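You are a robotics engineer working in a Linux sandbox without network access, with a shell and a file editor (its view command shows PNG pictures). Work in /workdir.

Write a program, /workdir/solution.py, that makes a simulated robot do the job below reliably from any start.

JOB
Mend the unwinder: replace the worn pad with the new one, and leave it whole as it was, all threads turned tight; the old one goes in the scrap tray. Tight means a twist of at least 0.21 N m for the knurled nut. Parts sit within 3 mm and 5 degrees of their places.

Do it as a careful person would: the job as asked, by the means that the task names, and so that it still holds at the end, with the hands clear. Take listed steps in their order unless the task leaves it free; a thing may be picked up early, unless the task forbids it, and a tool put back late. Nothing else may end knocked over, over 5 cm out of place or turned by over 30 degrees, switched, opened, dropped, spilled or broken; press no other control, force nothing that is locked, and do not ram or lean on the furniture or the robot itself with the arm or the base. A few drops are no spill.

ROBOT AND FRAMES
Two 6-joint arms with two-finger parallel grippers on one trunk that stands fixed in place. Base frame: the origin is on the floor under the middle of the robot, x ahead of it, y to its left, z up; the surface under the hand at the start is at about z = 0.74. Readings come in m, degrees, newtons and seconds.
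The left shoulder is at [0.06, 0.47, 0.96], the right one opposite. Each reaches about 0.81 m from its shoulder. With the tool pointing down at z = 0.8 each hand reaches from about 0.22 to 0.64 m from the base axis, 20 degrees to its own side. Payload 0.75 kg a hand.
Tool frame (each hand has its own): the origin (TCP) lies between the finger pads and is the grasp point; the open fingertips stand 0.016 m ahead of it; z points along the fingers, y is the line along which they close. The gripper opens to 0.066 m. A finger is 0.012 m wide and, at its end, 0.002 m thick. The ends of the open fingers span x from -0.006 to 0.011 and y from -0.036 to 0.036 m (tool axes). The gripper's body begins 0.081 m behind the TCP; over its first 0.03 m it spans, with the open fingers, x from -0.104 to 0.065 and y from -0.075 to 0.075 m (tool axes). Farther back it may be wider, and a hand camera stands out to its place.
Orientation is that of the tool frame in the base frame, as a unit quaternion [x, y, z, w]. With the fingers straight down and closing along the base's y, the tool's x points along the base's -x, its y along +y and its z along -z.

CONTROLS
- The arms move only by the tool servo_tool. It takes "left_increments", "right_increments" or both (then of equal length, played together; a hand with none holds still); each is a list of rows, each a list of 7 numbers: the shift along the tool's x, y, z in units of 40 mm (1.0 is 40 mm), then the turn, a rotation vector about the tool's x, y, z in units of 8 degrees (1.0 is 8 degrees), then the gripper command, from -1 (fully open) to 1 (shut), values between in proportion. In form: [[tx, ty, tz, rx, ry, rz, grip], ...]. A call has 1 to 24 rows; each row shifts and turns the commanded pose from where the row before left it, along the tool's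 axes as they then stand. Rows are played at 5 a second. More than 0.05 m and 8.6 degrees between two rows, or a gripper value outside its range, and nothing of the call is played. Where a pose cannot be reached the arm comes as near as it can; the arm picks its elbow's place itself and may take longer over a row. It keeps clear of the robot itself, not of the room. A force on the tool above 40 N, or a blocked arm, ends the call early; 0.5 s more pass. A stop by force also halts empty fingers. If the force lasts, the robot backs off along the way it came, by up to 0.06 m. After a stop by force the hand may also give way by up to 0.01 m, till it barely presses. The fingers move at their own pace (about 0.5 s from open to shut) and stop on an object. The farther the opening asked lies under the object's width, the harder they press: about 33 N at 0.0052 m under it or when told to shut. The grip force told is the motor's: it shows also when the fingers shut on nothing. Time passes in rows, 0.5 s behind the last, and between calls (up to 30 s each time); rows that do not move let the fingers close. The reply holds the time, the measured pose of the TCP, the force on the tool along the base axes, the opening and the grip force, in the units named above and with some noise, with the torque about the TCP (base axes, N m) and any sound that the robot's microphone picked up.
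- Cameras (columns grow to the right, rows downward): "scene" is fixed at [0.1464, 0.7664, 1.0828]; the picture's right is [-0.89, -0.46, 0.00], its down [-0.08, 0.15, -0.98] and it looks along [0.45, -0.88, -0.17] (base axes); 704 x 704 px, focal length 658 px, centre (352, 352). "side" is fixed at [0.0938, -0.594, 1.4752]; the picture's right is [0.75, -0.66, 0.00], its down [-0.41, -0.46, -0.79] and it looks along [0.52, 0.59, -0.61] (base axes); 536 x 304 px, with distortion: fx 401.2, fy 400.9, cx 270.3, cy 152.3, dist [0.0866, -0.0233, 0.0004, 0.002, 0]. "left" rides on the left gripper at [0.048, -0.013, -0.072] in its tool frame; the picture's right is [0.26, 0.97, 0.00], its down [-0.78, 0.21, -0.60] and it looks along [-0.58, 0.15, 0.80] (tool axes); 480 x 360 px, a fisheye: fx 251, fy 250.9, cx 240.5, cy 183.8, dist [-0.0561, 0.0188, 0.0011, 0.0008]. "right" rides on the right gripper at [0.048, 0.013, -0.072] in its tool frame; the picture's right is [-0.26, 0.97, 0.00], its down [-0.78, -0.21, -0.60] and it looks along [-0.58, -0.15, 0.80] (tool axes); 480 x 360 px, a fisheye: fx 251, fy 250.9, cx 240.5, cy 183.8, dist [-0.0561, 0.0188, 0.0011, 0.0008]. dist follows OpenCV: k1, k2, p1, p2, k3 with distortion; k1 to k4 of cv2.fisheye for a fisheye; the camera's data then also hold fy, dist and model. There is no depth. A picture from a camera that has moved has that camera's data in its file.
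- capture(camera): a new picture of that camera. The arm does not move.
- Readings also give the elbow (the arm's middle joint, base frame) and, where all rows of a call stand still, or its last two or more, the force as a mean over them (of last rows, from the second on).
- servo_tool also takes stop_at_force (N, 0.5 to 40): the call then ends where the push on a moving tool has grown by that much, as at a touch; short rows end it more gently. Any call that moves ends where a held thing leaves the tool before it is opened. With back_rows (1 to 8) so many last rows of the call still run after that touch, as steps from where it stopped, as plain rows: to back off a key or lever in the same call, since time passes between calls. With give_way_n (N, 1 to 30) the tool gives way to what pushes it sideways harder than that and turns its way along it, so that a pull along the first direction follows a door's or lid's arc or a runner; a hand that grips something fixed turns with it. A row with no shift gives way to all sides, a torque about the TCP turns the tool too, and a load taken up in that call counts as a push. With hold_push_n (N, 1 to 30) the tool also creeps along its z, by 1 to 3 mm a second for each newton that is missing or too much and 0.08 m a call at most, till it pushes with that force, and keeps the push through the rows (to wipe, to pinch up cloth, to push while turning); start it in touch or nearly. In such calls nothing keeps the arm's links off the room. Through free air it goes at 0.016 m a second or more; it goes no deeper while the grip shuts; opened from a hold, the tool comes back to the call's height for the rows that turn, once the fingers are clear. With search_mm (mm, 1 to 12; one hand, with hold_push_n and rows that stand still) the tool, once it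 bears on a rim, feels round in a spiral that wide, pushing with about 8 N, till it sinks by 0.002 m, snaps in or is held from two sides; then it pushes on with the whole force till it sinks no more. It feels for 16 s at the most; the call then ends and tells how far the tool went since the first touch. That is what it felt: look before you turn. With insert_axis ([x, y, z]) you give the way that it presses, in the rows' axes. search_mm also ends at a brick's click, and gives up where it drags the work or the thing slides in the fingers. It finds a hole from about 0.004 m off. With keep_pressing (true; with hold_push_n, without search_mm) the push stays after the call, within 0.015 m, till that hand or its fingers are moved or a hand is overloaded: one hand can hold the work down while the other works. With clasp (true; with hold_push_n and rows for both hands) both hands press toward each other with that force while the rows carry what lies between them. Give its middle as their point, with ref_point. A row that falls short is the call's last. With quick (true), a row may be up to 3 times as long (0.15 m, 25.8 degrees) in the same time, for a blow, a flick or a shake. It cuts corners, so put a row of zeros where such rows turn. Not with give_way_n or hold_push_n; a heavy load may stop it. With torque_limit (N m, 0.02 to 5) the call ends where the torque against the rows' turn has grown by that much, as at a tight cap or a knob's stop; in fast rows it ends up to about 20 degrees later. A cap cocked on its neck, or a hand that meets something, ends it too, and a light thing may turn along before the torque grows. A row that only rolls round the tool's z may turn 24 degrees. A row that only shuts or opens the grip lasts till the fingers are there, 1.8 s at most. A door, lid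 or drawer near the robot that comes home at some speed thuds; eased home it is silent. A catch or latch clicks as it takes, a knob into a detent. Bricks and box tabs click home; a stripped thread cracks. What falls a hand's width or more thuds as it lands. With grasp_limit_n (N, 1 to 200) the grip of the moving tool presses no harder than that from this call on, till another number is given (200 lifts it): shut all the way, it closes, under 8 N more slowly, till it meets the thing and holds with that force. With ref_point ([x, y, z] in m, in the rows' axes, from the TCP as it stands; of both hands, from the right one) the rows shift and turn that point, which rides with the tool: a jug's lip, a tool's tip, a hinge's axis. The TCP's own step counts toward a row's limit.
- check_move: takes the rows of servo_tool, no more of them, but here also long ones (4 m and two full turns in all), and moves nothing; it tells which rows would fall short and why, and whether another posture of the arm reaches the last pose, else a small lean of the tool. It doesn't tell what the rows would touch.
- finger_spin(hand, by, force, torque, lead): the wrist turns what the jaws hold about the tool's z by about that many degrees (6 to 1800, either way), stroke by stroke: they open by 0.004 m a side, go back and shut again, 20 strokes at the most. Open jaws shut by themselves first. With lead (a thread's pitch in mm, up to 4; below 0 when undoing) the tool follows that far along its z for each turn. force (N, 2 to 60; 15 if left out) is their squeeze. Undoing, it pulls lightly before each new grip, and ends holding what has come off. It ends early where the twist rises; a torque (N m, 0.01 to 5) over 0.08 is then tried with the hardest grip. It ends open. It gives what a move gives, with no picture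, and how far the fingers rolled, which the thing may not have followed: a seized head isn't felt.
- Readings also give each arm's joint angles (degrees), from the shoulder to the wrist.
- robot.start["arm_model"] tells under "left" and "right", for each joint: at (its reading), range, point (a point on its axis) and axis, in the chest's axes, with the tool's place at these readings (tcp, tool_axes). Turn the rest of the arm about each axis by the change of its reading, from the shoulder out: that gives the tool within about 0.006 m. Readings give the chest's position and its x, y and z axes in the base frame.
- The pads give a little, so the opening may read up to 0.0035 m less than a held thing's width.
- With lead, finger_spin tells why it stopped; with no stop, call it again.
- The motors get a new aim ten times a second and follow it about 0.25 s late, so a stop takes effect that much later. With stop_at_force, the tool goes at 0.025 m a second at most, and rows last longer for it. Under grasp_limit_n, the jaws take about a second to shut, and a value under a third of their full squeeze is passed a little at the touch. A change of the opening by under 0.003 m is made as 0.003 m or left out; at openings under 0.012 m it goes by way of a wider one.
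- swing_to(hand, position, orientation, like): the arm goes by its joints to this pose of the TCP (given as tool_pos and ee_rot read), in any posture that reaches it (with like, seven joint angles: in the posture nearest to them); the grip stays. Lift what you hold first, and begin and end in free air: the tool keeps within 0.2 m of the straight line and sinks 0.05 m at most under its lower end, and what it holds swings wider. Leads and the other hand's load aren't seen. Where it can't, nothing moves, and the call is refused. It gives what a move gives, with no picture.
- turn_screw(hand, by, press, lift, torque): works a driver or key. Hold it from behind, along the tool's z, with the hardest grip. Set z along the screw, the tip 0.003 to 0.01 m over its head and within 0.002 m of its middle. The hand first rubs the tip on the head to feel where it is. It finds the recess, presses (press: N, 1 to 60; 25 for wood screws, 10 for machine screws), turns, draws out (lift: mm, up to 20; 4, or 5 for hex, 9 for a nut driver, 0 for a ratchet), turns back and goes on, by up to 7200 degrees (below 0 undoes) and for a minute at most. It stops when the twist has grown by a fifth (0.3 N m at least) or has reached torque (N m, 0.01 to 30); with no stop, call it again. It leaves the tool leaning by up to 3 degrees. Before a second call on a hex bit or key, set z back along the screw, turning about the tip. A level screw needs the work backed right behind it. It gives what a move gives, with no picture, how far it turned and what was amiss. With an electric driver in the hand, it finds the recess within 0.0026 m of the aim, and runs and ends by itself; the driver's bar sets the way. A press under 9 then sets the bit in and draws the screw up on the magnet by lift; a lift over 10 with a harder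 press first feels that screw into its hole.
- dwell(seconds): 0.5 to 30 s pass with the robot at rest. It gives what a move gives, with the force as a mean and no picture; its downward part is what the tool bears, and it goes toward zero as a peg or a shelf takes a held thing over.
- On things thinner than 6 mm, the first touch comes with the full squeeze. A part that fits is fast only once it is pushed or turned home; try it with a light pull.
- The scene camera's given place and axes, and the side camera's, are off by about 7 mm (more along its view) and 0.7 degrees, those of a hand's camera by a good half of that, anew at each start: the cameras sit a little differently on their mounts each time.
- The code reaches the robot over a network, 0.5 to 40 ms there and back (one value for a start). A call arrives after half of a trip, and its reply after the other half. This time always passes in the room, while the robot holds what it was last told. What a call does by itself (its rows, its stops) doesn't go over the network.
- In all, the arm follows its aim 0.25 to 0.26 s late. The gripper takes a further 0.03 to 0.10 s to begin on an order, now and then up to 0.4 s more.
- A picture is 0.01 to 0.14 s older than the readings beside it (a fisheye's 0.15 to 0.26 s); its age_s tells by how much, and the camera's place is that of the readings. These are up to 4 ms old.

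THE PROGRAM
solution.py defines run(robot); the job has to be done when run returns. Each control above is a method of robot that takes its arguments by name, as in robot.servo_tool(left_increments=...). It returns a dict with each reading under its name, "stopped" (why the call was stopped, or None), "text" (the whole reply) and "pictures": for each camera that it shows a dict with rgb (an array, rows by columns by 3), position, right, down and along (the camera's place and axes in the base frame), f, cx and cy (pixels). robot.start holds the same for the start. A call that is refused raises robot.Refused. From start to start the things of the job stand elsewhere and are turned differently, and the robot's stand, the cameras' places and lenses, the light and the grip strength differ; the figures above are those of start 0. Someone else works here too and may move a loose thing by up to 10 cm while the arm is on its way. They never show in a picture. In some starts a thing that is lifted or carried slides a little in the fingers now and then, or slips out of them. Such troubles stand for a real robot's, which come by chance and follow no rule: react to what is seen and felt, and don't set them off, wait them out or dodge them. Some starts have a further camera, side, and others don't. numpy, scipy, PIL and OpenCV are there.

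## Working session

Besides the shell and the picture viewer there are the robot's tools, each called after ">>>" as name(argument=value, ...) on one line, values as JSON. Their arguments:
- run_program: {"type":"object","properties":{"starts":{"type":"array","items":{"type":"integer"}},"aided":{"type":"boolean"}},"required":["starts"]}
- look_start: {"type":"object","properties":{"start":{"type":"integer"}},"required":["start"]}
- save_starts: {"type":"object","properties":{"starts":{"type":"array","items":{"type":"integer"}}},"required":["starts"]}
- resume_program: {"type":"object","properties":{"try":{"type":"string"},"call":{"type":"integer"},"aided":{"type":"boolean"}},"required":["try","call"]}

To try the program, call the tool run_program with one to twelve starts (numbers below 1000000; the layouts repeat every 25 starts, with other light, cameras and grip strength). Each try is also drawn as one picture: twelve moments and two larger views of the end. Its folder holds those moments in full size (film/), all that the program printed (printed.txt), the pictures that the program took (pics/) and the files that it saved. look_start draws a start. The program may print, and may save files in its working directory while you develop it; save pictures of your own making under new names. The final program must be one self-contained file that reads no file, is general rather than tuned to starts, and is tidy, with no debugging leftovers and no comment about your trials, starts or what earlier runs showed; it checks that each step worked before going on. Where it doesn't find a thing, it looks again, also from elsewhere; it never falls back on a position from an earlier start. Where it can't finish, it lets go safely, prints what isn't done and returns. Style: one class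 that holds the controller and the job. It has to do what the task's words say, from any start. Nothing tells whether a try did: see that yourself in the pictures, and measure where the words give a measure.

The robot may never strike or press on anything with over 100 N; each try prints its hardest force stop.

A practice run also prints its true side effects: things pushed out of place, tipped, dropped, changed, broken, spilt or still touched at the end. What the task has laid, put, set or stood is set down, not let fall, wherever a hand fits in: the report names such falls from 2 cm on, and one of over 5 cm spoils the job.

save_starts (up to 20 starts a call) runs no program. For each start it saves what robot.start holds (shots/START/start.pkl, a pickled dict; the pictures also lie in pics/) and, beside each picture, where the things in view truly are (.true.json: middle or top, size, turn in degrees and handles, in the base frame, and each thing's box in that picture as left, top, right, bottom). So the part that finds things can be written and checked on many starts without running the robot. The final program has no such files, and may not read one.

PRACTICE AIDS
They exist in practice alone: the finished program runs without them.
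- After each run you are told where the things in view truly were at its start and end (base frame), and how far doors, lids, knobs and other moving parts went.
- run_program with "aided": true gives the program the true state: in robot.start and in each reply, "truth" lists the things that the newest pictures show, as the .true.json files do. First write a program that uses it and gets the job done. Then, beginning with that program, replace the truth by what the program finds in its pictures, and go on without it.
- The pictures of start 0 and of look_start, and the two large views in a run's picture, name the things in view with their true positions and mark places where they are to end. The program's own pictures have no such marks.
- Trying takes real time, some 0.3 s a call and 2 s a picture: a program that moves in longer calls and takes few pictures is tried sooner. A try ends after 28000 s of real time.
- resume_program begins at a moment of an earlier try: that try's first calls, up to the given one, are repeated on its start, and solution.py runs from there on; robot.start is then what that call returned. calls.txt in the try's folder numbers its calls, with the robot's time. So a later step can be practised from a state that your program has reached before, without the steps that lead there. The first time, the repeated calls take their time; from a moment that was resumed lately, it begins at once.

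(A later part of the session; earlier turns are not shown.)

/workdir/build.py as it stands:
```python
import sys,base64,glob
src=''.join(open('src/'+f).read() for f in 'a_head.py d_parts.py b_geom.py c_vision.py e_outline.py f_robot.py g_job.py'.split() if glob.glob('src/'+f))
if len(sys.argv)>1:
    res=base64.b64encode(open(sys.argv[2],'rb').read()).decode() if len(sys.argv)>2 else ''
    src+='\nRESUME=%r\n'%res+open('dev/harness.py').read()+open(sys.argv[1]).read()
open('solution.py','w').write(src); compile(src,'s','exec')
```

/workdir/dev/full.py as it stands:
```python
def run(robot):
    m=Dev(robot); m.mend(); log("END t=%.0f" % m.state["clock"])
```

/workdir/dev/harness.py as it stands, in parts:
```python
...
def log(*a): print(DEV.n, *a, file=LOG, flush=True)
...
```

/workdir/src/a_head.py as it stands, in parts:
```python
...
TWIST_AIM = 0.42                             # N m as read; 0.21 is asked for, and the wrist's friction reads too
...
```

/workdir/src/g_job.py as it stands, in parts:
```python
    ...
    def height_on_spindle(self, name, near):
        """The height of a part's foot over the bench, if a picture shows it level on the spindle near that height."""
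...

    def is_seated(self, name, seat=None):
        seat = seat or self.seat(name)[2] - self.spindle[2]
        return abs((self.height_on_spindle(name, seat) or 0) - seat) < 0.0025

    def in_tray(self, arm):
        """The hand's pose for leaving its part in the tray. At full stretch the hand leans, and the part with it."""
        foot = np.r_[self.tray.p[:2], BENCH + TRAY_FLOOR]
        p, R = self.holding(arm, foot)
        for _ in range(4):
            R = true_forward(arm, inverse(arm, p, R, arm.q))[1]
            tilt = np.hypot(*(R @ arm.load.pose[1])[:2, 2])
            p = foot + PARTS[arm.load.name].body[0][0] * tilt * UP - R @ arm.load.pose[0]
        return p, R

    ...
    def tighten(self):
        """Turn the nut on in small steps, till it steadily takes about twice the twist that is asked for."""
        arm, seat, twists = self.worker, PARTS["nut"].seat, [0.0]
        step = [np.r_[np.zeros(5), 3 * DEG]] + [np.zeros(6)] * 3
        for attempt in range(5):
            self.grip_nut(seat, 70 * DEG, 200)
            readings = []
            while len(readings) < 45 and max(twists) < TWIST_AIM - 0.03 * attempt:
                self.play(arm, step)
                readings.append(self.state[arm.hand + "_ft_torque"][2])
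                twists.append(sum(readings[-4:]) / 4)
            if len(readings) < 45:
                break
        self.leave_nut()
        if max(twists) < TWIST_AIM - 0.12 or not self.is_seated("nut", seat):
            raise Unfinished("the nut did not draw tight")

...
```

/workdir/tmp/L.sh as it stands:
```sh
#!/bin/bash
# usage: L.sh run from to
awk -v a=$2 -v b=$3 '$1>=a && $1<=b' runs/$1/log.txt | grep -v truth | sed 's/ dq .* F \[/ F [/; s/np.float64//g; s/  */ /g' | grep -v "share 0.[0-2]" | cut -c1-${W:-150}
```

```bash
cd /workdir; python3 - <<'E'
s=open('src/g_job.py').read()
a=s.index('    def is_seated'); b=s.index('    def in_tray')
s=s[:a]+'''    def is_seated(self, name):
        seat = self.seat(name)[2] - self.spindle[2]
        return abs((self.height_on_spindle(name, seat) or 0) - seat) < 0.004

'''+s[b:]
s=s.replace('''        if max(twists) < TWIST_AIM - 0.12 or not self.is_seated("nut", seat):''','''        if max(twists) < TWIST_AIM - 0.12 or (self.height_on_spindle("nut", seat) or seat) > seat + 0.0025:''')
open('src/g_job.py','w').write(s)
E
cat > tmp/S.sh <<'E'
#!/bin/bash
# short summary of runs
for r in "$@"; do echo "== $r"; grep -E ">> (move|search|recover|unscrew|screw_on|tighten|park|find_tray)|LOST|stopped|<< (find_entry|check_load|close_on|is_seated|set_down|scrap|slip_on) False|END" $r/log.txt | grep -v torque_limit | sed 's/np.float64//g; s/  */ /g; s/>> //; s/<< //; s/ left//; s/ right//; s/ g t=/ t=/; s/ t=[0-9]*//' | cut -c1-60 | tr '\n' ';' | sed 's/;\([0-9]* move\)/\n\1/g' | grep -v "^[0-9]* move [a-z ]*;[0-9]* park$"; echo; done
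E
chmod +x tmp/S.sh; tmp/S.sh runs/018_start6;  W=170 tmp/L.sh 018_start6 548 641 | grep -v glide | head -90; python3 build.py dev/full.py
```

```text
== runs/018_start6
33 unscrew
235 move worn pad;251 park;281 find_tray
306 move new pad
357 move plate
406 move reel;450 is_seated False;450 slip_on False
487 move cheek
529 move nut;549 check_load False;550 park;568 slip_on False;589 check_load False;590 park;604 slip_on False;641 screw_on;720 tighten;748 END;

549 fit v549_0.jpg fit_part n 60 share 0.88 p [409.58 255.43 854.7 ] moved [-1.66 0.93 2.84] [-0.17 -1.23 -0. ]
549 << check_load False
550 >> park left t=658
550 >> free_spot left nut False t=658
550 << free_spot [340. 140. 740.]
551 >> check_load left t=660
553 fit v553_0.jpg fit_part n 64 share 0.94 p [339.74 141.82 868.78] moved [-0.79 0.55 0.88] [0.45 0.76 0. ]
553 << check_load True
553 >> set_down left [343.43 136.92 756.85] t=661
555 settle True calls 1 err [-0.16 -0.29 0.24] [-0.1 -0.08 0.24]
556 press p [343.48 136.97 768.5 ] moved [ 0.21 0.35 -4.58] lag [ 0.18 0.31 -0.55] F [-4.0, 3.5, 3.1]
557 press p [342.37 137.28 764.47] moved [-1.11 0.3 -4.03] lag [-0.94 0.57 -0.55] F [-4.4, 4.6, 3.2]
558 press p [342.5 136.73 761.38] moved [ 0.13 -0.55 -3.09] lag [-0.84 -0.02 0.4 ] F [-5.6, 6.3, 5.7]
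559 press p [343.2 135.79 761.35] moved [ 0.7 -0.94 -0.03] lag [-0.16 -1. 4.4 ] F [-6.6, 6.7, 12.1]
560 feel False to [343.43 136.92 744.85] short [-0.03 -1. 16.63]
561 press p [344.75 134.96 761.33] moved [ 1.36 -0.95 -0.14] lag [ 1.35 -1.2 4.01] F [-5.9, 7.8, 13.4]
562 press p [346.27 133.26 760.05] moved [ 1.51 -1.71 -1.28] lag [ 2.86 -3.16 6.89] F [-6.9, 7.9, 18.1]
563 press p [346.42 133.12 759.75] moved [ 0.15 -0.14 -0.3 ] lag [ 3.01 -3.55 10.75] F [-5.2, 6.4, 23.6]
564 feel False to [343.43 136.92 744.85] short [ 2.99 -3.8 15.31]
565 jaws left p [346.47 132.58 760.45] z [ 8.36 -10.11 -55.77] q [ 48.88 31.46 108.77 4.89 25.02 0.82] F [2.3, -2.6, -0.7] T [0.21, 0.1, -0.07] op 0.0564 0.1
566 << set_down True
568 fit v568_0.jpg fit_part n 88 share 0.92 p [346.07 133.9 740.82] moved [-0.43 -0.6 0.82] [-0.39 -0.01 -0. ]
568 << park True
568 << slip_on False
568 >> pick_up left nut t=678
568 >> plan_grasp left nut [346.07 133.9 740.82] t=678
568 << plan_grasp ((-0.8657795645258275), 0.20943951023931956)
569 jaws left p [346.43 134.3 794.54] z [ 8.33 -9.56 -55.87] q [ 48.89 26.65 108.5 4.19 30.59 1.82] F [0.1, 0.3, -6.8] T [-0.17, -0.09, 0.01] op 0.0564 0.0
573 fit v573_0.jpg fit_part n 95 share 0.99 p [346.34 134.46 740.15] moved [-0.23 0.06 0.15] [-0.11 0.02 0. ]
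576 fit v576_0.jpg fit_part n 76 share 0.79 p [345.99 134.05 740.74] moved [ 0.35 -0.91 0.74] [-0.33 -0.09 -0. ]
576 >> close_on left nut [345.99 134.05 740.74] -0.8657795645258275 0.20943951023931956 t=687
577 settle True calls 1 err [ 0.59 -0.11 0.06] [-0.38 -0.17 0.29]
578 press p [346.57 134.05 773.29] moved [-0.8 1.02 -5.03] lag [-0.65 1. -0.77] F [-5.2, 6.0, 3.3]
579 press p [346.86 133.68 770.5 ] moved [ 0.29 -0.36 -2.79] lag [-0.21 0.61 0.71] F [-3.8, 3.7, 3.7]
580 press p [346.52 133.65 765.87] moved [-0.33 -0.03 -4.63] lag [-0.4 0.54 0.34] F [-3.4, 3.6, 3.7]
581 press p [346.37 133.84 761.39] moved [-0.15 0.19 -4.48] lag [-0.41 0.71 0.13] F [-3.7, 4.0, 4.5]
581 feel True to [346.78 133.13 761.26] short [-0.41 0.71 0.13]
583 settle True calls 2 err [-0.67 -0.04 -0.05] [ 0.14 -0.1 -0.77]
584 jaws left p [344.77 131.94 760.09] z [ 7.56 -9.12 -56.06] q [ 49.14 31.83 107.81 4.68 26.92 0.51] F [-0.9, 0.4, 5.2] T [0.1, 0.24, 0.06] op 0.0283 32.8
584 << close_on True
585 << pick_up None
585 >> slip_on left t=698
587 settle True calls 1 err [-0.79 0.09 -1.55] [0.19 0.22 0.02]
587 >> check_load left t=702
589 fit v589_0.jpg fit_part n 58 share 0.83 p [408.25 252.66 853.41] moved [-2.14 -1.61 1.61] [-1.3 0.6 0.01]
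589 << check_load False
590 >> park left t=704
590 >> free_spot left nut False t=704
590 << free_spot [340. 140. 740.]
591 >> check_load left t=706
593 fit v593_0.jpg fit_part n 67 share 0.97 p [340.89 142.38 870.57] moved [-0.88 0.51 0.86] [0.19 1.23 0.01]
593 << check_load True
593 >> set_down left [341.57 137.95 756.92] t=707
595 settle True calls 1 err [ 0.45 -0.84 0.13] [-0.01 -0.01 0.1 ]
596 press p [341.45 137.25 768.46] moved [-0.58 0.13 -4.59] lag [-0.52 0.01 -0.57] F [0.9, -1.8, 3.1]
597 press p [341.71 137.09 765.25] moved [ 0.26 -0.16 -3.21] lag [-0.19 -0.27 0.24] F [-2.8, 3.6, 3.3]
598 press p [341.79 137.61 760.46] moved [ 0.08 0.53 -4.8 ] lag [-0.05 0.14 -0.54] F [-4.3, 3.6, 3.6]
599 press p [342.8 136.63 760.53] moved [ 1.01 -0.98 0.07] lag [ 1.03 -0.96 3.55] F [-5.1, 6.5, 11.7]
600 feel False to [341.57 137.95 744.92] short [ 1.3 -1.33 15.77]
601 jaws left p [343.4 136.51 761.44] z [ 10.02 -8.85 -55.71] q [ 49.91 30.71 110.1 -0.49 24.43 6.39] F [2.4, -3.8, -1.1] T [0.19, 0.09, -0.1] op 0.0564 0.0
602 << set_down True
604 fit v604_0.jpg fit_part n 86 share 0.90 p [342.92 137.21 740.67] moved [0.02 0.31 0.67] [-0.35 0.03 -0. ]
604 << park True
604 << slip_on False
604 >> pick_up left nut t=719
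604 >> plan_grasp left nut [342.92 137.21 740.67] t=719
604 << plan_grasp ((-0.8663602631014988), 0.20943951023931956)
605 jaws left p [342.49 137.12 795.79] z [ 10.05 -8.73 -55.73] q [ 50.01 25.71 110.06 0.03 29.57 5.73] F [0.1, 1.0, -7.3] T [-0.19, -0.13, -0.01] op 0.0564 0.0
609 fit v609_0.jpg fit_part n 93 share 0.97 p [343.54 137.61 740.09] moved [ 0.12 -0.1 0.09] [-0.12 -0.05 0. ]
612 fit v612_0.jpg fit_part n 82 share 0.85 p [342.83 137.32 740.79] moved [ 1.19 -0.79 0.79] [-0.27 -0.07 -0. ]
612 >> close_on left nut [342.83 137.32 740.79] -0.8663602631014988 0.20943951023931956 t=728
613 settle True calls 1 err [ 0.42 0.21 -0.65] [-0.06 -0.01 -0.03]
614 press p [342.93 137.48 773.51] moved [-1.11 0.86 -4.15] lag [-1. 0.92 -0.07] F [-1.1, 2.7, 2.6]
615 press p [342.84 137.33 768.86] moved [-0.09 -0.15 -4.64] lag [-0.99 0.82 -0.62] F [-5.0, 6.5, 2.8]
616 press p [343.83 136.42 765.86] moved [ 1. -0.91 -3.01] lag [ 0.11 -0.04 0.46] F [1.0, -1.7, 3.4]
617 press p [342.52 136.43 761.09] moved [-1.32 0.01 -4.76] lag [-1.1 0.03 -0.22] F [0.9, -1.2, 2.9]
617 feel True to [343.62 136.4 761.31] short [-1.1 0.03 -0.22]
621 settle True calls 4 err [-0.32 -0.2 1. ] [-0.05 -0.01 0.11]
622 jaws left p [343.03 136.64 761.21] z [ 7.66 -9.01 -56.06] q [ 48.97 31.1 108.98 4.44 26.49 1.53] F [-1.5, 0.3, -0.4] T [-0.14, -0.2, -0.02] op 0.0283 32.7
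622 << close_on True
623 << pick_up None
623 >> slip_on left t=740
625 settle True calls 1 err [-0.13 0.77 -0.75] [0.12 0.23 0.3 ]
625 >> check_load left t=744
627 fit v627_0.jpg fit_part n 59 share 0.84 p [409.84 255.05 854.26] moved [-1.2 0.3 1.49] [-0.04 0.02 -0. ]
627 << check_load True
627 >> find_entry left [412.86 253.01 864.54] t=745
628 settle True calls 1 err [-0.64 0.13 -0.59] [-0.03 0.26 -0.02]
629 press p [412.15 253.18 865.32] moved [-0.06 0.03 -1.63] lag [ 0.55 -0.34 1.4 ] F [-1.4, 0.4, 3.8]
630 press p [411.91 253.51 863.08] moved [-0.25 0.34 -2.24] lag [ 0.93 -0.4 2.17] F [-2.8, 2.0, 1.7]
```

>>> run_program(starts=[0,1,3,4,5,7,9,10])

```text
start 0: the program ran to its end; ended at 968 s after 827 calls; force stops 0; side effects: none; picture: runs/019_start0/film.png
truly, at the start (base frame, m): new pad middle [0.441, 0.047, 0.745], turned -116.0 degrees; reel plate middle [0.522, 0.099, 0.794], turned -84.0 degrees; bonding tape reel middle [0.522, 0.099, 0.797], turned -84.0 degrees; reel cheek middle [0.522, 0.099, 0.816], turned -84.0 degrees; knurled nut middle [0.522, 0.099, 0.832], turned -84.0 degrees; scrap tray top [0.578, -0.247, 0.743], turned -84.0 degrees
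truly, at the end (base frame, m): new pad middle [0.521, 0.1, 0.777], turned -112.0 degrees; reel plate middle [0.522, 0.1, 0.794], turned -81.0 degrees; bonding tape reel middle [0.521, 0.1, 0.797], turned -86.0 degrees; reel cheek middle [0.522, 0.1, 0.816], turned -86.0 degrees; knurled nut middle [0.522, 0.099, 0.832], turned 123.0 degrees; worn pad middle [0.569, -0.242, 0.748], turned -140.0 degrees; scrap tray top [0.578, -0.24, 0.743], turned -85.0 degrees; scrap tray middle [0.578, -0.24, 0.751], turned -85.0 degrees
The unwinder is mended.

start 1: the program ran to its end; ended at 855 s after 714 calls; force stops 0; side effects: none; picture: runs/019_start1/film.png
truly, at the start (base frame, m): new pad middle [0.478, 0.11, 0.745], turned -148.0 degrees; reel plate middle [0.497, -0.066, 0.794], turned -105.0 degrees; bonding tape reel middle [0.497, -0.066, 0.797], turned -105.0 degrees; reel cheek middle [0.497, -0.066, 0.816], turned -105.0 degrees; knurled nut middle [0.497, -0.066, 0.832], turned -105.0 degrees; scrap tray top [0.427, -0.409, 0.743], turned -105.0 degrees; scrap tray middle [0.427, -0.409, 0.751], turned -105.0 degrees; leaflet middle [0.689, -0.22, 0.873], turned -97.0 degrees
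truly, at the end (base frame, m): new pad middle [0.497, -0.065, 0.777], turned 179.0 degrees; reel plate middle [0.496, -0.066, 0.794], turned -103.0 degrees; bonding tape reel middle [0.497, -0.065, 0.797], turned -105.0 degrees; reel cheek middle [0.497, -0.066, 0.816], turned -106.0 degrees; knurled nut middle [0.497, -0.066, 0.832], turned 134.0 degrees; worn pad middle [0.429, -0.409, 0.748], turned -135.0 degrees; scrap tray top [0.428, -0.409, 0.743], turned -105.0 degrees; scrap tray middle [0.428, -0.409, 0.751], turned -105.0 degrees; leaflet middle [0.689, -0.22, 0.873], turned -97.0 degrees
The unwinder is mended.

start 3: the program ran to its end; ended at 924 s after 769 calls; force stops 0; side effects: none; picture: runs/019_start3/film.png
truly, at the start (base frame, m): new pad middle [0.396, 0.279, 0.745], turned 96.0 degrees; reel plate middle [0.542, 0.14, 0.794], turned -78.0 degrees; bonding tape reel middle [0.542, 0.14, 0.797], turned -78.0 degrees; reel cheek middle [0.542, 0.14, 0.816], turned -78.0 degrees; knurled nut middle [0.542, 0.14, 0.832], turned -78.0 degrees; scrap tray top [0.637, -0.197, 0.743], turned -78.0 degrees
truly, at the end (base frame, m): new pad middle [0.541, 0.139, 0.777], turned 93.0 degrees; reel plate middle [0.541, 0.14, 0.794], turned -77.0 degrees; bonding tape reel middle [0.541, 0.139, 0.797], turned -79.0 degrees; reel cheek middle [0.542, 0.14, 0.816], turned -72.0 degrees; knurled nut middle [0.542, 0.14, 0.832], turned 12.0 degrees; worn pad middle [0.643, -0.196, 0.748], turned -140.0 degrees; scrap tray top [0.638, -0.197, 0.743], turned -78.0 degrees
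The unwinder is mended.

start 4: the program ran to its end; ended at 839 s after 718 calls; force stops 0; side effects: none; picture: runs/019_start4/film.png
truly, at the start (base frame, m): new pad middle [0.592, 0.196, 0.745], turned 101.0 degrees; reel plate middle [0.496, 0.142, 0.794], turned -82.0 degrees; bonding tape reel middle [0.496, 0.142, 0.797], turned -82.0 degrees; reel cheek middle [0.496, 0.142, 0.816], turned -82.0 degrees; knurled nut middle [0.496, 0.142, 0.832], turned -82.0 degrees; worn pad middle [0.496, 0.142, 0.777], turned -82.0 degrees; scrap tray top [0.567, -0.202, 0.743], turned -82.0 degrees; scrap tray middle [0.567, -0.202, 0.751], turned -82.0 degrees; leaflet middle [0.742, 0.292, 0.873], turned -85.0 degrees
truly, at the end (base frame, m): new pad middle [0.496, 0.142, 0.777], turned 92.0 degrees; reel plate middle [0.496, 0.142, 0.794], turned -82.0 degrees; bonding tape reel middle [0.496, 0.141, 0.797], turned -84.0 degrees; reel cheek middle [0.495, 0.142, 0.816], turned -87.0 degrees; knurled nut middle [0.496, 0.142, 0.832], turned 75.0 degrees; worn pad middle [0.57, -0.204, 0.748], turned -146.0 degrees; scrap tray top [0.569, -0.203, 0.743], turned -81.0 degrees; scrap tray middle [0.569, -0.203, 0.751], turned -81.0 degrees
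The unwinder is mended.

start 5: the program ran to its end; ended at 758 s after 648 calls; force stops 0; side effects: none; picture: runs/019_start5/film.png
truly, at the start (base frame, m): new pad middle [0.543, 0.327, 0.745], turned -13.0 degrees; reel plate middle [0.495, 0.2, 0.794], turned -77.0 degrees; bonding tape reel middle [0.495, 0.2, 0.797], turned -77.0 degrees; reel cheek middle [0.495, 0.2, 0.816], turned -77.0 degrees; knurled nut middle [0.495, 0.2, 0.832], turned -77.0 degrees; worn pad middle [0.495, 0.2, 0.777], turned -77.0 degrees; scrap tray top [0.593, -0.136, 0.743], turned -77.0 degrees; scrap tray middle [0.593, -0.136, 0.751], turned -77.0 degrees
truly, at the end (base frame, m): new pad middle [0.495, 0.199, 0.777], turned -28.0 degrees; reel plate middle [0.495, 0.2, 0.794], turned -77.0 degrees; bonding tape reel middle [0.496, 0.199, 0.797], turned -78.0 degrees; reel cheek middle [0.495, 0.2, 0.816], turned -80.0 degrees; knurled nut middle [0.495, 0.2, 0.832], turned 24.0 degrees; worn pad middle [0.595, -0.136, 0.748], turned -130.0 degrees; scrap tray top [0.594, -0.137, 0.743], turned -77.0 degrees
The unwinder is mended.

start 7: the program ran to its end; ended at 785 s after 639 calls; force stops 0; side effects: none; picture: runs/019_start7/film.png
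truly, at the start (base frame, m): new pad middle [0.484, 0.293, 0.745], turned 40.0 degrees; reel plate middle [0.485, 0.142, 0.794], turned -76.0 degrees; bonding tape reel middle [0.485, 0.142, 0.797], turned -76.0 degrees; reel cheek middle [0.485, 0.142, 0.816], turned -76.0 degrees; knurled nut middle [0.485, 0.142, 0.832], turned -76.0 degrees; scrap tray top [0.587, -0.193, 0.743], turned -76.0 degrees; scrap tray middle [0.587, -0.193, 0.751], turned -76.0 degrees; leaflet middle [0.702, 0.156, 0.873], turned -78.0 degrees
truly, at the end (base frame, m): new pad middle [0.486, 0.142, 0.777], turned 25.0 degrees; reel plate middle [0.486, 0.142, 0.794], turned -79.0 degrees; bonding tape reel middle [0.485, 0.142, 0.797], turned -78.0 degrees; reel cheek middle [0.486, 0.142, 0.816], turned -81.0 degrees; knurled nut middle [0.485, 0.142, 0.832], turned 74.0 degrees; worn pad middle [0.596, -0.195, 0.748], turned -148.0 degrees; scrap tray top [0.593, -0.197, 0.743], turned -76.0 degrees; scrap tray middle [0.593, -0.197, 0.751], turned -76.0 degrees
The unwinder is mended.

start 9: the program ran to its end; ended at 613 s after 518 calls; force stops 0; side effects: none; picture: runs/019_start9/film.png
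truly, at the start (base frame, m): new pad middle [0.247, 0.099, 0.745], turned -41.0 degrees; reel plate middle [0.479, 0.095, 0.794], turned -75.0 degrees; bonding tape reel middle [0.479, 0.095, 0.797], turned -75.0 degrees; reel cheek middle [0.479, 0.095, 0.816], turned -75.0 degrees; knurled nut middle [0.479, 0.095, 0.832], turned -75.0 degrees; scrap tray top [0.587, -0.239, 0.743], turned -75.0 degrees; scrap tray middle [0.587, -0.239, 0.751], turned -75.0 degrees; leaflet middle [0.749, 0.157, 0.873], turned -72.0 degrees
truly, at the end (base frame, m): new pad middle [0.247, 0.099, 0.745], turned -41.0 degrees; reel plate middle [0.357, 0.002, 0.752], turned -91.0 degrees; bonding tape reel middle [0.328, 0.172, 0.751], turned -82.0 degrees; reel cheek middle [0.436, 0.296, 0.748], turned -56.0 degrees; knurled nut middle [0.409, 0.204, 0.747], turned 96.0 degrees; worn pad middle [0.592, -0.237, 0.748], turned -146.0 degrees; scrap tray top [0.588, -0.238, 0.743], turned -75.0 degrees; scrap tray middle [0.588, -0.238, 0.751], turned -75.0 degrees
Stopped: the new pad could not be brought to its place. Not done: fit the new pad, fit the plate, fit the reel, fit the cheek, fit the nut, screw the nut on, tighten the nut.

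start 10: the program ran to its end; ended at 770 s after 646 calls; force stops 0; side effects: none; picture: runs/019_start10/film.png
truly, at the start (base frame, m): new pad middle [0.424, 0.212, 0.745], turned -82.0 degrees; reel plate middle [0.467, 0.109, 0.794], turned -80.0 degrees; bonding tape reel middle [0.467, 0.109, 0.797], turned -80.0 degrees; reel cheek middle [0.467, 0.109, 0.816], turned -80.0 degrees; knurled nut middle [0.467, 0.109, 0.832], turned -80.0 degrees; scrap tray top [0.55, -0.231, 0.743], turned -80.0 degrees; scrap tray middle [0.55, -0.231, 0.751], turned -80.0 degrees
truly, at the end (base frame, m): new pad middle [0.468, 0.109, 0.777], turned -88.0 degrees; reel plate middle [0.467, 0.109, 0.794], turned -81.0 degrees; bonding tape reel middle [0.468, 0.108, 0.797], turned -83.0 degrees; reel cheek middle [0.468, 0.109, 0.816], turned -84.0 degrees; knurled nut middle [0.467, 0.109, 0.832], turned 58.0 degrees; worn pad middle [0.542, -0.232, 0.748], turned -148.0 degrees; scrap tray top [0.552, -0.23, 0.743], turned -80.0 degrees; scrap tray middle [0.552, -0.23, 0.751], turned -80.0 degrees
The unwinder is mended.
```

```bash
cd /workdir; tmp/S.sh runs/019_*;  W=170 tmp/L.sh 019_start9 300 400 | grep -A22 "move new pad"; grep -E "pad.*search|search new" runs/019_start9/log.txt | head -3
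```

```text
== runs/019_start0
33 search new pad;33 find_tray [519.39 98.58 739.19];33 unscrew
273 move worn pad;286 park;322 find_tray [ 576.55 -258.06 736.14]
336 move new pad;395 park;398 check_load False;414 slip_on False;444 find_entry False
475 move plate
525 move reel
572 move cheek
621 move nut;638 LOST stopped in row 6 (left hand): the held thing the to;638 recover nut;643 search nut;672 find_entry False;683 find_entry False;692 find_entry False;709 screw_on;802 tighten;827 END;

== runs/019_start1
33 search new pad;33 find_tray [494.44 -67.21 739.95];33 unscrew
273 move worn pad;292 find_tray [ 425.4 -414.71 739.51]
309 move new pad;327 park;330 check_load False
389 move plate
440 move reel
490 move cheek
532 move nut;566 screw_on;681 tighten;714 END;

== runs/019_start10
33 search new pad;33 find_tray [463.73 104.17 739.31];33 unscrew
254 move worn pad;268 park;312 find_tray [ 543.52 -243.32 741.51]
328 move new pad
377 move plate
420 move reel
462 move cheek
504 move nut;542 screw_on;619 tighten;646 END;

== runs/019_start3
33 search new pad;33 find_tray [542.86 145.83 739.72];33 unscrew
153 move cheek;169 park;186 set_down False;186 park;189 check_load False
274 move worn pad;289 park;329 find_tray [ 643.35 -194.81 740.37];357 set_down False;357 scrap False;360 check_load False;362 find_tray [ 641.66 -192.05 736.83]
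378 move new pad
428 move plate;441 search plate
489 move reel
537 move cheek;558 check_load False;559 park;562 check_load False;576 set_down False;576 slip_on False;580 check_load False;581 LOST stopped in row 4 (left hand): the held thing the to;581 recover cheek
625 move nut;657 screw_on;747 tighten;769 END;

== runs/019_start4
33 search new pad;33 find_tray [491.29 141.86 740.21];33 unscrew
252 move worn pad;265 park;303 find_tray [ 562.93 -203.76 740.67]
323 move new pad
375 move plate;380 search plate
429 move reel
469 move cheek
514 move nut;556 screw_on;641 tighten;691 servo_tool {} stopped stopped in row 4 (left hand): the ;718 END;

== runs/019_start5
33 search new pad;33 find_tray [491.94 202.54 739.38];33 unscrew
262 move worn pad;275 park;311 find_tray [ 594.12 -146.17 736.59]
325 move new pad
370 move plate
427 move reel
465 move cheek
510 move nut;543 screw_on;621 tighten;648 END;

== runs/019_start7
33 search new pad;33 find_tray [486.24 141.4 739.82];33 unscrew
235 move worn pad;246 park;283 close_on False;301 find_tray [ 587.89 -199.24 741.27]
321 move new pad
372 move plate
416 move reel
454 move cheek
494 move nut;531 screw_on;611 tighten;639 END;

== runs/019_start9
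33 search new pad;33 find_tray [474.34 99.22 739.53];33 unscrew
255 move worn pad;273 park;313 find_tray [ 586.8 -239.68 740.36]
327 move new pad;348 close_on False;368 close_on False;384 close_on False;402 close_on False;417 close_on False;434 close_on False;449 close_on False;464 close_on False;479 close_on False;496 close_on False;514 close_on False;518 END;

327 >> move new pad left g t=400
327 >> pick_up left new pad t=400
327 >> plan_grasp left new pad [270.62 90.44 740. ] t=400
327 << plan_grasp ((-1.063989873558645), 0.20943951023931956)
328 glide r [ 593.55 -230.05 920. ] err [-0.14 0.05 0.14] [ 0.11 0.18 -0.2 ] F [1.8, -0.2, -5.6]
329 glide r [ 300. -370. 1000.] err [ 0.41 -3.47 1.76] [ 0.56 -2. 0.28] F [5.9, 1.3, 1.0]
330 jaws left p [299.87 370.36 998.59] z [ 0.67 -1.45 -57.27] q [ 21.87 -17.43 119.89 1.93 75.04 -5.01] F [6.3, -3.3, 0.9] T [-0.03, -0.24, 0.0] op 0.066 0.2
331 glide l [271.21 89.38 888. ] err [-2.55 2.11 -7.34] [0.93 0.41 0.19] F [-3.9, 6.3, 1.4]
333 fit v333_0.jpg fit_part n 79 share 0.94 p [242.17 103.19 739.94] moved [-1.65 -0.05 -0.06] [-0.15 -0.06 -0. ]
333 << pick_up None
333 >> pick_up left new pad t=412
333 >> plan_grasp left new pad [242.17 103.19 739.94] t=412
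333 << plan_grasp ((-1.3714249796956548), 0.20943951023931956)
334 jaws left p [268.69 91.21 880.74] z [ 5.48 -9.54 -56.23] q [ 61.39 16.27 104.89 0.47 46.31 -0.39] F [-3.8, 6.3, 1.5] T [0.15, 0.18, 0.07] op 0.066 0.1
335 glide l [268.69 91.21 888. ] err [0.21 0.06 2.3 ] [-0.16 0.26 -0.11] F [-0.1, -0.2, -5.2]
336 glide l [242.41 102. 888. ] err [ 1.6 -1.31 2.98] [-0.55 -0.08 0.13] F [5.1, -8.3, -2.2]
338 fit v338_0.jpg fit_part n 77 share 0.80 p [242.49 103.57 740.12] moved [ 0.72 -0.42 0.12] [ 0.01 -0.07 0. ]
339 glide l [242.73 102.38 803.64] err [-0.98 -0.12 -0.38] [ 0.26 -0.18 -0.21] F [1.1, -2.6, 4.0]
341 fit v341_0.jpg fit_part n 83 share 0.86 p [241.86 103.62 740.17] moved [ 0.98 -0.75 0.17] [-0.01 0.06 0. ]
341 >> close_on left new pad [241.86 103.62 740.17] -1.3714249796956548 0.20943951023931956 t=419
342 glide l [242.1 102.44 772.7 ] err [ 1.92 2.57 -0.22] [0.39 0.13 0.04] F [-0.9, 0.9, 4.3]
343 settle True calls 2 err [-1.03 0.16 -0.64] [ 0.13 0.19 -0.03]
344 press p [242.05 102.1 768.58] moved [ 0.97 -0.5 -3.48] lag [ 0.72 -0.46 -0.39] F [-0.2, 1.1, 3.6]
33 >> search new pad               t=44
```

```bash
cd /workdir; W=200 tmp/L.sh 019_start9 342 349; grep -E "^691|^6[4-9][0-9] twist|^7.. twist" runs/019_start4/log.txt | cut -c1-250 | sed 's/^[0-9]* twist//' | tr '\n' '|'; echo; W=200 tmp/L.sh 019_start4 641 650;  W=200 tmp/L.sh 019_start4 690 720 | grep -v twist; W=200 tmp/L.sh 019_start3 165 190
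```

```text
342 glide l [242.1 102.44 772.7 ] err [ 1.92 2.57 -0.22] [0.39 0.13 0.04] F [-0.9, 0.9, 4.3]
343 settle True calls 2 err [-1.03 0.16 -0.64] [ 0.13 0.19 -0.03]
344 press p [242.05 102.1 768.58] moved [ 0.97 -0.5 -3.48] lag [ 0.72 -0.46 -0.39] F [-0.2, 1.1, 3.6]
345 press p [242.06 102.12 768.57] moved [ 0.01 0.02 -0.01] lag [ 0.47 -0.4 2.69] F [0.5, 1.1, 3.1]
346 feel False to [242.1 102.44 759.7 ] short [-0.31 0.29 8.79]
347 jaws left p [241.79 102.73 768.49] z [ 2.54 -11.45 -56.08] q [ 62.3 27.22 114.85 7.79 25.09 -23.31] F [1.9, -2.7, -6.6] T [-0.18, -0.13, 0.0] op 0.066 0.1
348 glide l [241.79 102.73 803.49] err [ 0.15 -1.81 4.89] [-0.34 -0.56 -0.24] F [0.7, 0.2, -6.7]
348 << close_on False
348 << pick_up None
348 >> pick_up left new pad t=427
348 >> plan_grasp left new pad [241.86 103.62 740.17] t=427
348 << plan_grasp ((-1.3716248489819183), 0.20943951023931956)
349 jaws left p [241.95 100.92 808.47] z [ 3.04 -11.8 -55.99] q [ 62.57 21.38 114.35 6. 30.86 -21.49] F [0.3, -0.4, -6.9] T [-0.16, -0.05, 0.04] op 0.066 0.1
 66.4 0.32| 63.0 0.26| 59.7 0.2| 56.4 0.16| 53.5 0.17| 50.9 0.29| 48.4 0.38| 45.7 0.39| 42.7 0.36| 39.8 0.38| 37.2 0.43| 34.1 0.45| 30.8 0.4| 27.7 0.34| 25.0 0.38| 20.6 0.19| 17.4 0.17| 15.0 0.28| 12.4 0.37| 9.8 0.4| 7.2 0.45| 3.0 0.29| 0.2 0.25| -3.8 0.11| -6.8 0.13| -9.1 0.27| -11.6 0.36| -14.7 0.32| -17.6 0.34| -22.7 -0.03| -25.7 0.07| -28.2 0.12| -31.1 0.1| -33.6 0.12| -38.8 -0.22| -41.1 -0.13|691 servo_tool {} stopped stopped in row 4 (left hand): the held thing left the tool; the commanded pose is now the measured one | clock: 806.7 / left joints allow a turn about the tool's z of: [130.0, -220.0] / stopped in row 4 (left hand): the held| -44.2 -0.04| -46.9 0.04| -50.0 -0.01| -52.7 0.04| -56.1 -0.02| -58.9 0.01| -62.1 0.06| -64.8 0.05|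 -67.8 0.04|
641 servo_tool {'torque_limit': 0.15} stopped stopped in row 7 (left hand): the torque grew by the amount asked; the commanded pose is now the measured one | clock: 746.0 / left joints allow a turn ab
641 << screw_on None
641 CHECKPOINT screw_on ()
641 >> tighten t=746
641 >> grip_nut 0.085 1.2217304763960306 t=746
642 jaws left p [483.16 141.61 840.06] z [ -1.36 0.56 -57.28] q [37.64 45.53 62.03 0.31 72.9 31.79] F [5.6, -4.4, 1.0] T [0.06, 0.2, 0.04] op 0.0437 0.1
643 >> height_on_spindle nut 0.085 t=748
645 fit v645_0.jpg fit_part n 63 share 0.88 p [490.17 140.62 828.28] moved [-0.62 -1.32 1.87] [ 0.15 -1.18 0. ]
645 << height_on_spindle 0.08515505311309857
646 glide l [491.38 142.32 844.56] err [ 2.46 -2.31 0.97] [-0.43 -0.96 -0. ] F [8.9, -6.8, -1.1]
691 servo_tool {} stopped stopped in row 4 (left hand): the held thing left the tool; the commanded pose is now the measured one | clock: 806.7 / left joints allow a turn about the tool's z of: [130.0
699 >> grip_nut 0.085 1.2217304763960306 t=817
700 jaws left p [488.26 164.4 844.82] z [ -2.67 2.47 -57.18] q [ 35.67 44.79 62.52 -0.66 75.31 -67.95] F [-2.6, 3.0, 0.1] T [-0.02, 0.09, 0.02] op 0.0441 0.0
701 >> height_on_spindle nut 0.085 t=820
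703 fit v703_0.jpg fit_part n 53 share 0.93 p [489.99 141.09 828.25] moved [-0.8 -0.85 1.85] [-0.28 -1.46 0. ]
703 << height_on_spindle 0.08545748370160322
704 glide l [491.38 142.32 844.86] err [16.62 18.78 2.23] [ 0.2 -0.7 3.19] F [-8.7, 6.1, 0.9]
705 glide l [491.38 142.32 844.86] err [-3.38 -0.75 -2.87] [ 0.19 0.22 -0.49] F [8.2, -4.9, -2.1]
708 settle True calls 5 err [0.12 0.61 0.13] [ 0.11 -0.3 -0.01]
709 jaws left p [491.7 142.43 845.37] z [ 0.29 -0.13 -57.29] q [37.19 45.19 61.6 -0.17 71.92 67.38] F [2.3, -2.7, -0.1] T [0.22, 0.08, 0.02] op 0.0284 32.9
709 << grip_nut 0.08545748370160322
710 jaws left p [491.61 142.92 845.38] z [ 0.22 -0.05 -57.3 ] q [37.16 45.19 61.61 -0.2 72.02 67.32] F [4.9, -3.4, -1.0] T [-0.14, -0.07, 0.05] op 0.0564 0.0
711 glide l [491.61 142.92 880.38] err [-1.25 1.42 -1.97] [0.36 0.34 0.05] F [2.7, -1.3, -5.2]
712 >> height_on_spindle nut 0.085 t=832
714 fit v714_0.jpg fit_part n 72 share 1.00 p [489.33 142.52 829.78] moved [-1.47 0.58 3.38] [-1.07 -0.42 0. ]
714 << height_on_spindle 0.0848955197499156
714 << tighten None
715 jaws left p [492.04 143.85 880.43] z [ 0.37 -0.06 -57.29] q [37.09 42.93 58.92 -0.32 76.89 0.5 ] F [11.3, -8.6, -2.6] T [0.09, 0.21, 0.0] op 0.0564 0.0
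716 glide l [492.04 143.85 920. ] err [-1.25 1.01 -3.25] [ 0.17 0.23 -0.15] F [2.0, -1.8, -5.1]
717 glide l [ 300. 370. 1000.] err [1.93 2.21 6.11] [-0.52 -1.07 -0.4 ] F [6.4, -3.5, 0.7]
718 jaws right p [ 298.58 -369.74 1003.46] z [ 1.23 0.32 -57.28] q [ 23.08 -17.9 119.09 -0.91 76.75 -1.01] F [1.4, 0.4, 0.9] T [0.02, -0.01, 0.01] op 0.0657 0.1
718 END t=839
165 press p [544.79 143.36 838.16] moved [ 1.72 -1.42 -3.16] lag [ 1.89 -2.33 4.88] F [-1.2, 0.8, 2.8]
165 feel True to [542.9 145.68 833.28] short [ 1.89 -2.33 4.88]
166 glide l [542.9 145.68 832.28] err [0.09 0.34 1.95] [ 0.18 -0.22 -0.14] F [-1.8, 1.3, 1.6]
167 settle True calls 2 err [-0.75 0.19 -0.45] [ 0.13 0.15 -0.03]
168 jaws left p [542.36 146.09 831.93] z [ 9.72 -6.58 -56.08] q [34.03 46.35 62.89 1.04 58.64 -1.59] F [-6.1, 5.3, 2.4] T [-0.08, -0.05, 0.02] op 0.0224 32.7
168 << close_on True
169 glide l [542.36 146.09 888. ] err [ 0.04 0.08 -2.74] [ 0.01 -0.01 -0. ] F [1.7, -1.9, -6.1]
169 << pull_off None
169 >> park left t=229
169 >> free_spot left cheek False t=229
169 << free_spot [490. 340. 740.]
170 glide l [490.53 339.88 888. ] err [ 0.41 -2.48 4.25] [-0.64 -0.54 -0.09] F [7.4, -2.8, -3.4]
170 >> check_load left t=232
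172 fit v172_0.jpg fit_part n 72 share 0.99 p [491.09 337.19 869.98] moved [ 0.46 -0.17 0.7 ] [-0.08 0.3 -0. ]
172 << check_load True
172 >> set_down left [489.94 340.03 762.27] t=233
173 glide l [489.94 340.03 807.27] err [-2.2 1.86 -0.29] [0.12 0.37 0.26] F [0.7, 0.1, 3.1]
174 glide l [489.94 340.03 792.27] err [-1.06 0.95 -1.28] [ 0.16 0.27 -0.25] F [-4.7, 2.0, 2.4]
174 settle True calls 1 err [-1.06 0.95 -1.28] [ 0.16 0.27 -0.25]
175 press p [490.29 340.32 787.89] moved [ 1.41 -0.66 -3.1 ] lag [ 1.31 -0.56 0.98] F [0.4, -0.2, 3.2]
176 press p [489.75 340.1 783.37] moved [-0.54 -0.22 -4.52] lag [ 0.66 -0.69 0.53] F [0.3, 0.0, 3.1]
177 press p [491.2 340.95 779.39] moved [ 1.46 0.85 -3.98] lag [2.01 0.26 0.61] F [1.0, -0.4, 3.1]
178 press p [490.59 340.84 774.5 ] moved [-0.62 -0.11 -4.89] lag [ 1.28 0.24 -0.21] F [-1.8, -0.2, 1.8]
179 press p [491.28 340.1 771.99] moved [ 0.69 -0.74 -2.51] lag [ 1.87 -0.4 1.35] F [-4.9, 2.5, 3.1]
180 press p [491.85 339.93 767.9 ] moved [ 0.57 -0.17 -4.09] lag [ 2.33 -0.47 1.34] F [-6.9, 3.2, 5.9]
181 press p [492.87 339.7 767.29] moved [ 1.02 -0.23 -0.61] lag [ 3.24 -0.61 4.8 ] F [-0.9, 2.0, 9.9]
182 feel False to [489.94 340.03 750.27] short [ 4. -0.44 17.32]
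183 press p [494.89 339.31 767.41] moved [ 0.94 -0.28 -0.19] lag [ 1.94 -0.39 4.14] F [-8.4, 3.3, 6.5]
184 press p [495.21 339.28 767.17] moved [ 0.33 -0.02 -0.24] lag [ 3.27 -0.52 8.23] F [-3.1, 1.2, 15.1]
185 feel False to [489.94 340.03 750.27] short [ 5.25 -0.92 17.23]
186 glide l [495.19 339.1 888. ] err [ 0. -0.91 0.39] [ 0.2 -0.27 0.11] F [0.9, -0.5, -6.1]
186 << set_down False
186 << park False
186 >> park left t=249
186 >> free_spot left cheek False t=249
186 << free_spot [310. 150. 740.]
187 glide l [309.97 150.05 888. ] err [ 0.99 3.19 -0.81] [0.29 0.14 0.06] F [-3.7, 3.9, 0.4]
187 >> check_load left t=252
189 fit v189_0.jpg fit_part n 71 share 0.96 p [310.87 153.5 861.18] moved [-0.06 0.19 -3.73] [0.63 0.74 0. ]
189 << check_load False
189 >> set_down left [309.68 150.16 766.01] t=253
190 glide l [309.68 150.16 811.01] err [ 0.48 -0.69 0.23] [ 0.04 -0.12 -0.07] F [-0.4, -0.8, 2.9]
```

```bash
cd /workdir; W=190 tmp/L.sh 019_start3 537 600 | grep -v glide;  W=600 tmp/L.sh 019_start0 630 645 | grep -v glide
```

```text
537 fit v537_0.jpg fit_part n 86 share 1.00 p [542.42 146.53 787.5 ] moved [0.13 0.27 0.47] [ 0.12 -0.22 -0. ]
537 << height_on_spindle 0.04654174104914954
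537 << is_seated True
537 << slip_on True
537 << move None
537 CHECKPOINT move ('reel',)
537 >> move cheek left g t=651
537 >> pick_up left cheek t=651
537 >> plan_grasp left cheek [311.96 146.92 739.93] t=651
537 << plan_grasp ((-0.9084558949258535), 0.20943951023931956)
538 jaws left p [543.97 145.17 846.13] z [ 11.02 -7.01 -55.79] q [34.15 44.73 63.31 0.58 58.49 -1.47] F [7.9, -5.6, -4.4] T [0.07, -0.06, 0.01] op 0.05 0.1
542 fit v542_0.jpg fit_part n 85 share 1.00 p [312.32 146.05 739.82] moved [-0.04 -0.07 -0.18] [0.2 0.12 0. ]
545 fit v545_0.jpg fit_part n 93 share 1.00 p [312.07 146.73 740.15] moved [0.56 0.28 0.15] [ 0.29 0.07 -0. ]
545 >> close_on left cheek [312.07 146.73 740.15] -0.9084558949258535 0.20943951023931956 t=661
546 settle True calls 1 err [0.68 0.47 0.16] [ 0.08 -0.05 0.14]
547 press p [313.42 146.62 776.62] moved [-0.07 0.37 -3.22] lag [0.1 0.49 0.62] F [1.8, -1.0, 3.5]
548 press p [313.15 146.1 772.47] moved [-0.27 -0.52 -4.15] lag [-0.01 0.09 0.32] F [-4.0, 4.0, 3.5]
549 press p [312.52 145.14 768.76] moved [-0.62 -0.96 -3.71] lag [-0.46 -0.75 0.44] F [-2.8, 3.2, 3.6]
550 press p [311.63 145.45 764.53] moved [-0.9 0.31 -4.23] lag [-1.19 -0.32 0.06] F [-3.4, 5.9, 4.3]
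550 feel True to [312.81 145.77 764.47] short [-1.19 -0.32 0.06]
552 settle True calls 2 err [ 0.4 -0.51 0.33] [-0.01 -0.25 -0.75]
553 jaws left p [313.39 145.34 763.81] z [ 7.35 -9.6 -56. ] q [ 52.13 27.77 115.4 1.28 24.19 -2.33] F [-0.5, -0.6, 6.7] T [0.38, -0.07, 0.0] op 0.0224 32.8
553 << close_on True
554 << pick_up None
554 >> slip_on left t=673
556 settle True calls 1 err [-0.26 -1.08 -1.56] [-0.24 0.34 -0.23]
556 >> check_load left t=677
558 fit v558_0.jpg fit_part n 22 share 0.30 p [540.36 146.19 853.6 ] moved [-1.35 0.83 1.64] [ 0.19 -0.18 0. ]
558 << check_load False
559 >> park left t=680
559 >> free_spot left cheek False t=680
559 << free_spot [310. 150. 740.]
560 >> check_load left t=682
562 << check_load False
562 >> set_down left [311.33 148.62 763.66] t=684
564 settle True calls 1 err [ 1.51 -1.17 0.92] [-0.26 -0.38 -0.12]
565 press p [312.16 146.86 790.57] moved [-0.69 -0.59 -4.02] lag [-0.57 -0.69 -0.44] F [-4.6, 5.2, 1.6]
566 press p [312.02 147.39 787. ] moved [-0.13 0.53 -3.57] lag [-0.57 -0.26 -0.43] F [-0.6, -0.7, 2.7]
567 press p [311.77 147.5 782.77] moved [-0.25 0.11 -4.23] lag [-0.7 -0.24 -1.09] F [-0.6, 0.6, 3.8]
568 press p [312.01 147.59 779.19] moved [ 0.24 0.09 -3.58] lag [-0.33 -0.25 -1.09] F [-1.3, 1.1, 3.4]
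569 press p [312.2 147.67 776.08] moved [ 0.19 0.08 -3.1 ] lag [-0.02 -0.27 -0.62] F [-1.1, 0.8, 3.5]
570 press p [312.45 147.2 772.57] moved [ 0.25 -0.47 -3.51] lag [ 0.35 -0.84 -0.55] F [0.1, 1.0, 2.9]
571 press p [313.34 146.06 771.81] moved [ 0.89 -1.14 -0.76] lag [ 1.37 -2.08 2.26] F [-1.0, 1.2, 12.1]
572 feel False to [311.33 148.62 751.66] short [ 1.95 -2.76 20.37]
573 press p [314.55 143.78 771.79] moved [ 1.27 -2.08 -0.24] lag [ 1.6 -2.54 3.15] F [-1.9, 2.3, 12.9]
574 press p [315.07 142.91 771.89] moved [ 0.51 -0.87 0.1 ] lag [ 2.43 -3.87 6.64] F [-1.9, 5.0, 19.1]
575 feel False to [311.33 148.62 751.66] short [ 3.58 -5.87 20.32]
576 << set_down False
576 << park False
576 << slip_on False
576 >> slip_on left t=700
578 settle True calls 1 err [ 1.43 0.02 -0.85] [-0.4 0.07 -0.04]
578 >> check_load left t=704
580 << check_load False
581 LOST stopped in row 4 (left hand): the held thing left the tool; the commanded pose is now the measured one | clock: 706.9 / left_tool_pos: [0.5454, 0.1408, 0.8872] / left_ee_rot: [0.3, 
581 >> recover cheek t=707
582 jaws left p [546.34 146.7 889.28] z [ 9.91 -6.56 -56.05] q [33.79 43.31 57.27 0.96 67.16 -1.8 ] F [-4.8, 4.5, -2.0] T [-0.15, -0.06, 0.02] op 0.0497 0.1
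583 >> is_seated cheek t=710
583 >> height_on_spindle cheek 0.06799999999999995 t=710
585 fit v585_0.jpg fit_part n 63 share 0.98 p [541.74 146.36 809.44] moved [-0.55 0.1 0.41] [0.03 0.67 0. ]
585 << height_on_spindle 0.06674827314362664
585 << is_seated True
585 << recover None
585 >> pull_off cheek t=711
586 jaws left p [545.85 147.03 924.98] z [ 9.96 -6.63 -56.03] q [33.78 41.8 53.17 1. 72.7 -1.82] F [3.0, -1.4, -5.7] T [-0.13, -0.25, -0.01] op 0.0497 0.0
588 settle True calls 1 err [-0.17 1.03 0.03] [-0.15 -0.03 -0.12]
590 fit v590_0.jpg sight_spindle n 66 share 1.00 p [541.95 146.4 740.92] moved [-0.91 0.57 1.2 ] [-0.05 -0.03 -0.05]
590 >> close_on left cheek [541.95 146.4 808.92] -0.5911737860485777 0.20943951023931956 t=715
594 settle True calls 4 err [-0.91 -0.32 -1.42] [0.35 0.53 0.56]
595 press p [542.6 144.28 840.62] moved [ 0.56 -1.14 -6.41] lag [ 0.1 -1.3 0.48] F [1.9, -0.9, 3.1]
596 press p [543.52 143.78 835.39] moved [ 0.92 -0.49 -5.22] lag [ 0.57 -1.95 2.15] F [1.9, 0.0, 3.5]
596 feel True to [542.95 145.73 833.24] short [ 0.57 -1.95 2.15]
599 settle True calls 3 err [-0.68 -0.5 -0.33] [ 0.2 0.07 -0.37]
600 jaws left p [542.79 146.06 832.1 ] z [ 9.72 -6.59 -56.08] q [34. 46.41 62.73 1.07 58.72 -2. ] F [-0.9, 0.5, 0.1] T [0.17, 0.05, -0.01] op 0.0227 33.1
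600 << close_on True
630 settle True calls 1 err [-0.63 -0.64 -0.74] [0.02 0.19 0.01]
631 press p [406.56 155.3 774.41] moved [ 1.22 0.07 -3.28] lag [ 1.06 -0.08 0.78] F [0.4, -1.5, 2.7]
632 press p [405.72 156.13 770.11] moved [-0.83 0.82 -4.3 ] lag [0.06 0.58 0.55] F [-0.7, 0.8, 3.3]
633 press p [406.58 155.33 766.8 ] moved [ 0.86 -0.8 -3.3 ] lag [ 0.77 -0.38 1.31] F [-1.8, 0.9, 3.3]
634 press p [406.33 156.11 762.64] moved [-0.25 0.78 -4.17] lag [0.36 0.24 1.21] F [1.6, -0.6, 3.4]
634 feel True to [405.97 155.87 761.43] short [0.36 0.24 1.21]
636 settle True calls 2 err [0.18 0.67 0.91] [-0.32 -0.2 0.62]
637 jaws left p [405.63 157.36 761.05] z [ 8.83 -7.99 -56.04] q [ 40.64 34.77 101.38 3.32 31.89 1.01] F [1.5, -2.0, -0.3] T [0.2, 0.02, -0.06] op 0.0283 32.9
637 << close_on True
638 LOST stopped in row 6 (left hand): the held thing left the tool; the commanded pose is now the measured one | clock: 745.0 / left_tool_pos: [0.4115, 0.1592, 0.8052] / left_ee_rot: [0.316, 0.942, -0.057, 0.092] / left_force: [-2.6, 2.0, 0.2] / left_ft_torque: [-0.1, -0.02, 0.04] / left_opening: 0.0 / left_grip_force: 24.0 / left_elbow: [0.21, 0.3409, 1.1939] / right_tool_pos: [0.2982, -0.365, 1.0065] / right_ee_rot: [-0.176, 0.984, 0.03, 0.003] / right_force: [0.9, 0.0, -0.5] / right_ft_torque: [0.04, 0.07, 0.02] / right_opening: 0.0655 / right_grip_force: 0.0 / right_elbow: [0.0248, -0.484
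638 >> recover nut t=745
639 jaws left p [405.93 157.58 805.09] z [ 9. -8.18 -55.99] q [ 40.58 29. 101.15 3.39 37.68 0.99] F [-2.4, 2.6, 0.5] T [-0.14, -0.04, 0.02] op 0.056 0.1
643 >> search nut t=751
643 fit v643_0.jpg fit_part n 96 share 1.00 p [405.8 159.81 741.96] moved [-0.23 0.91 1.96] [-0.07 0.03 0. ]
```

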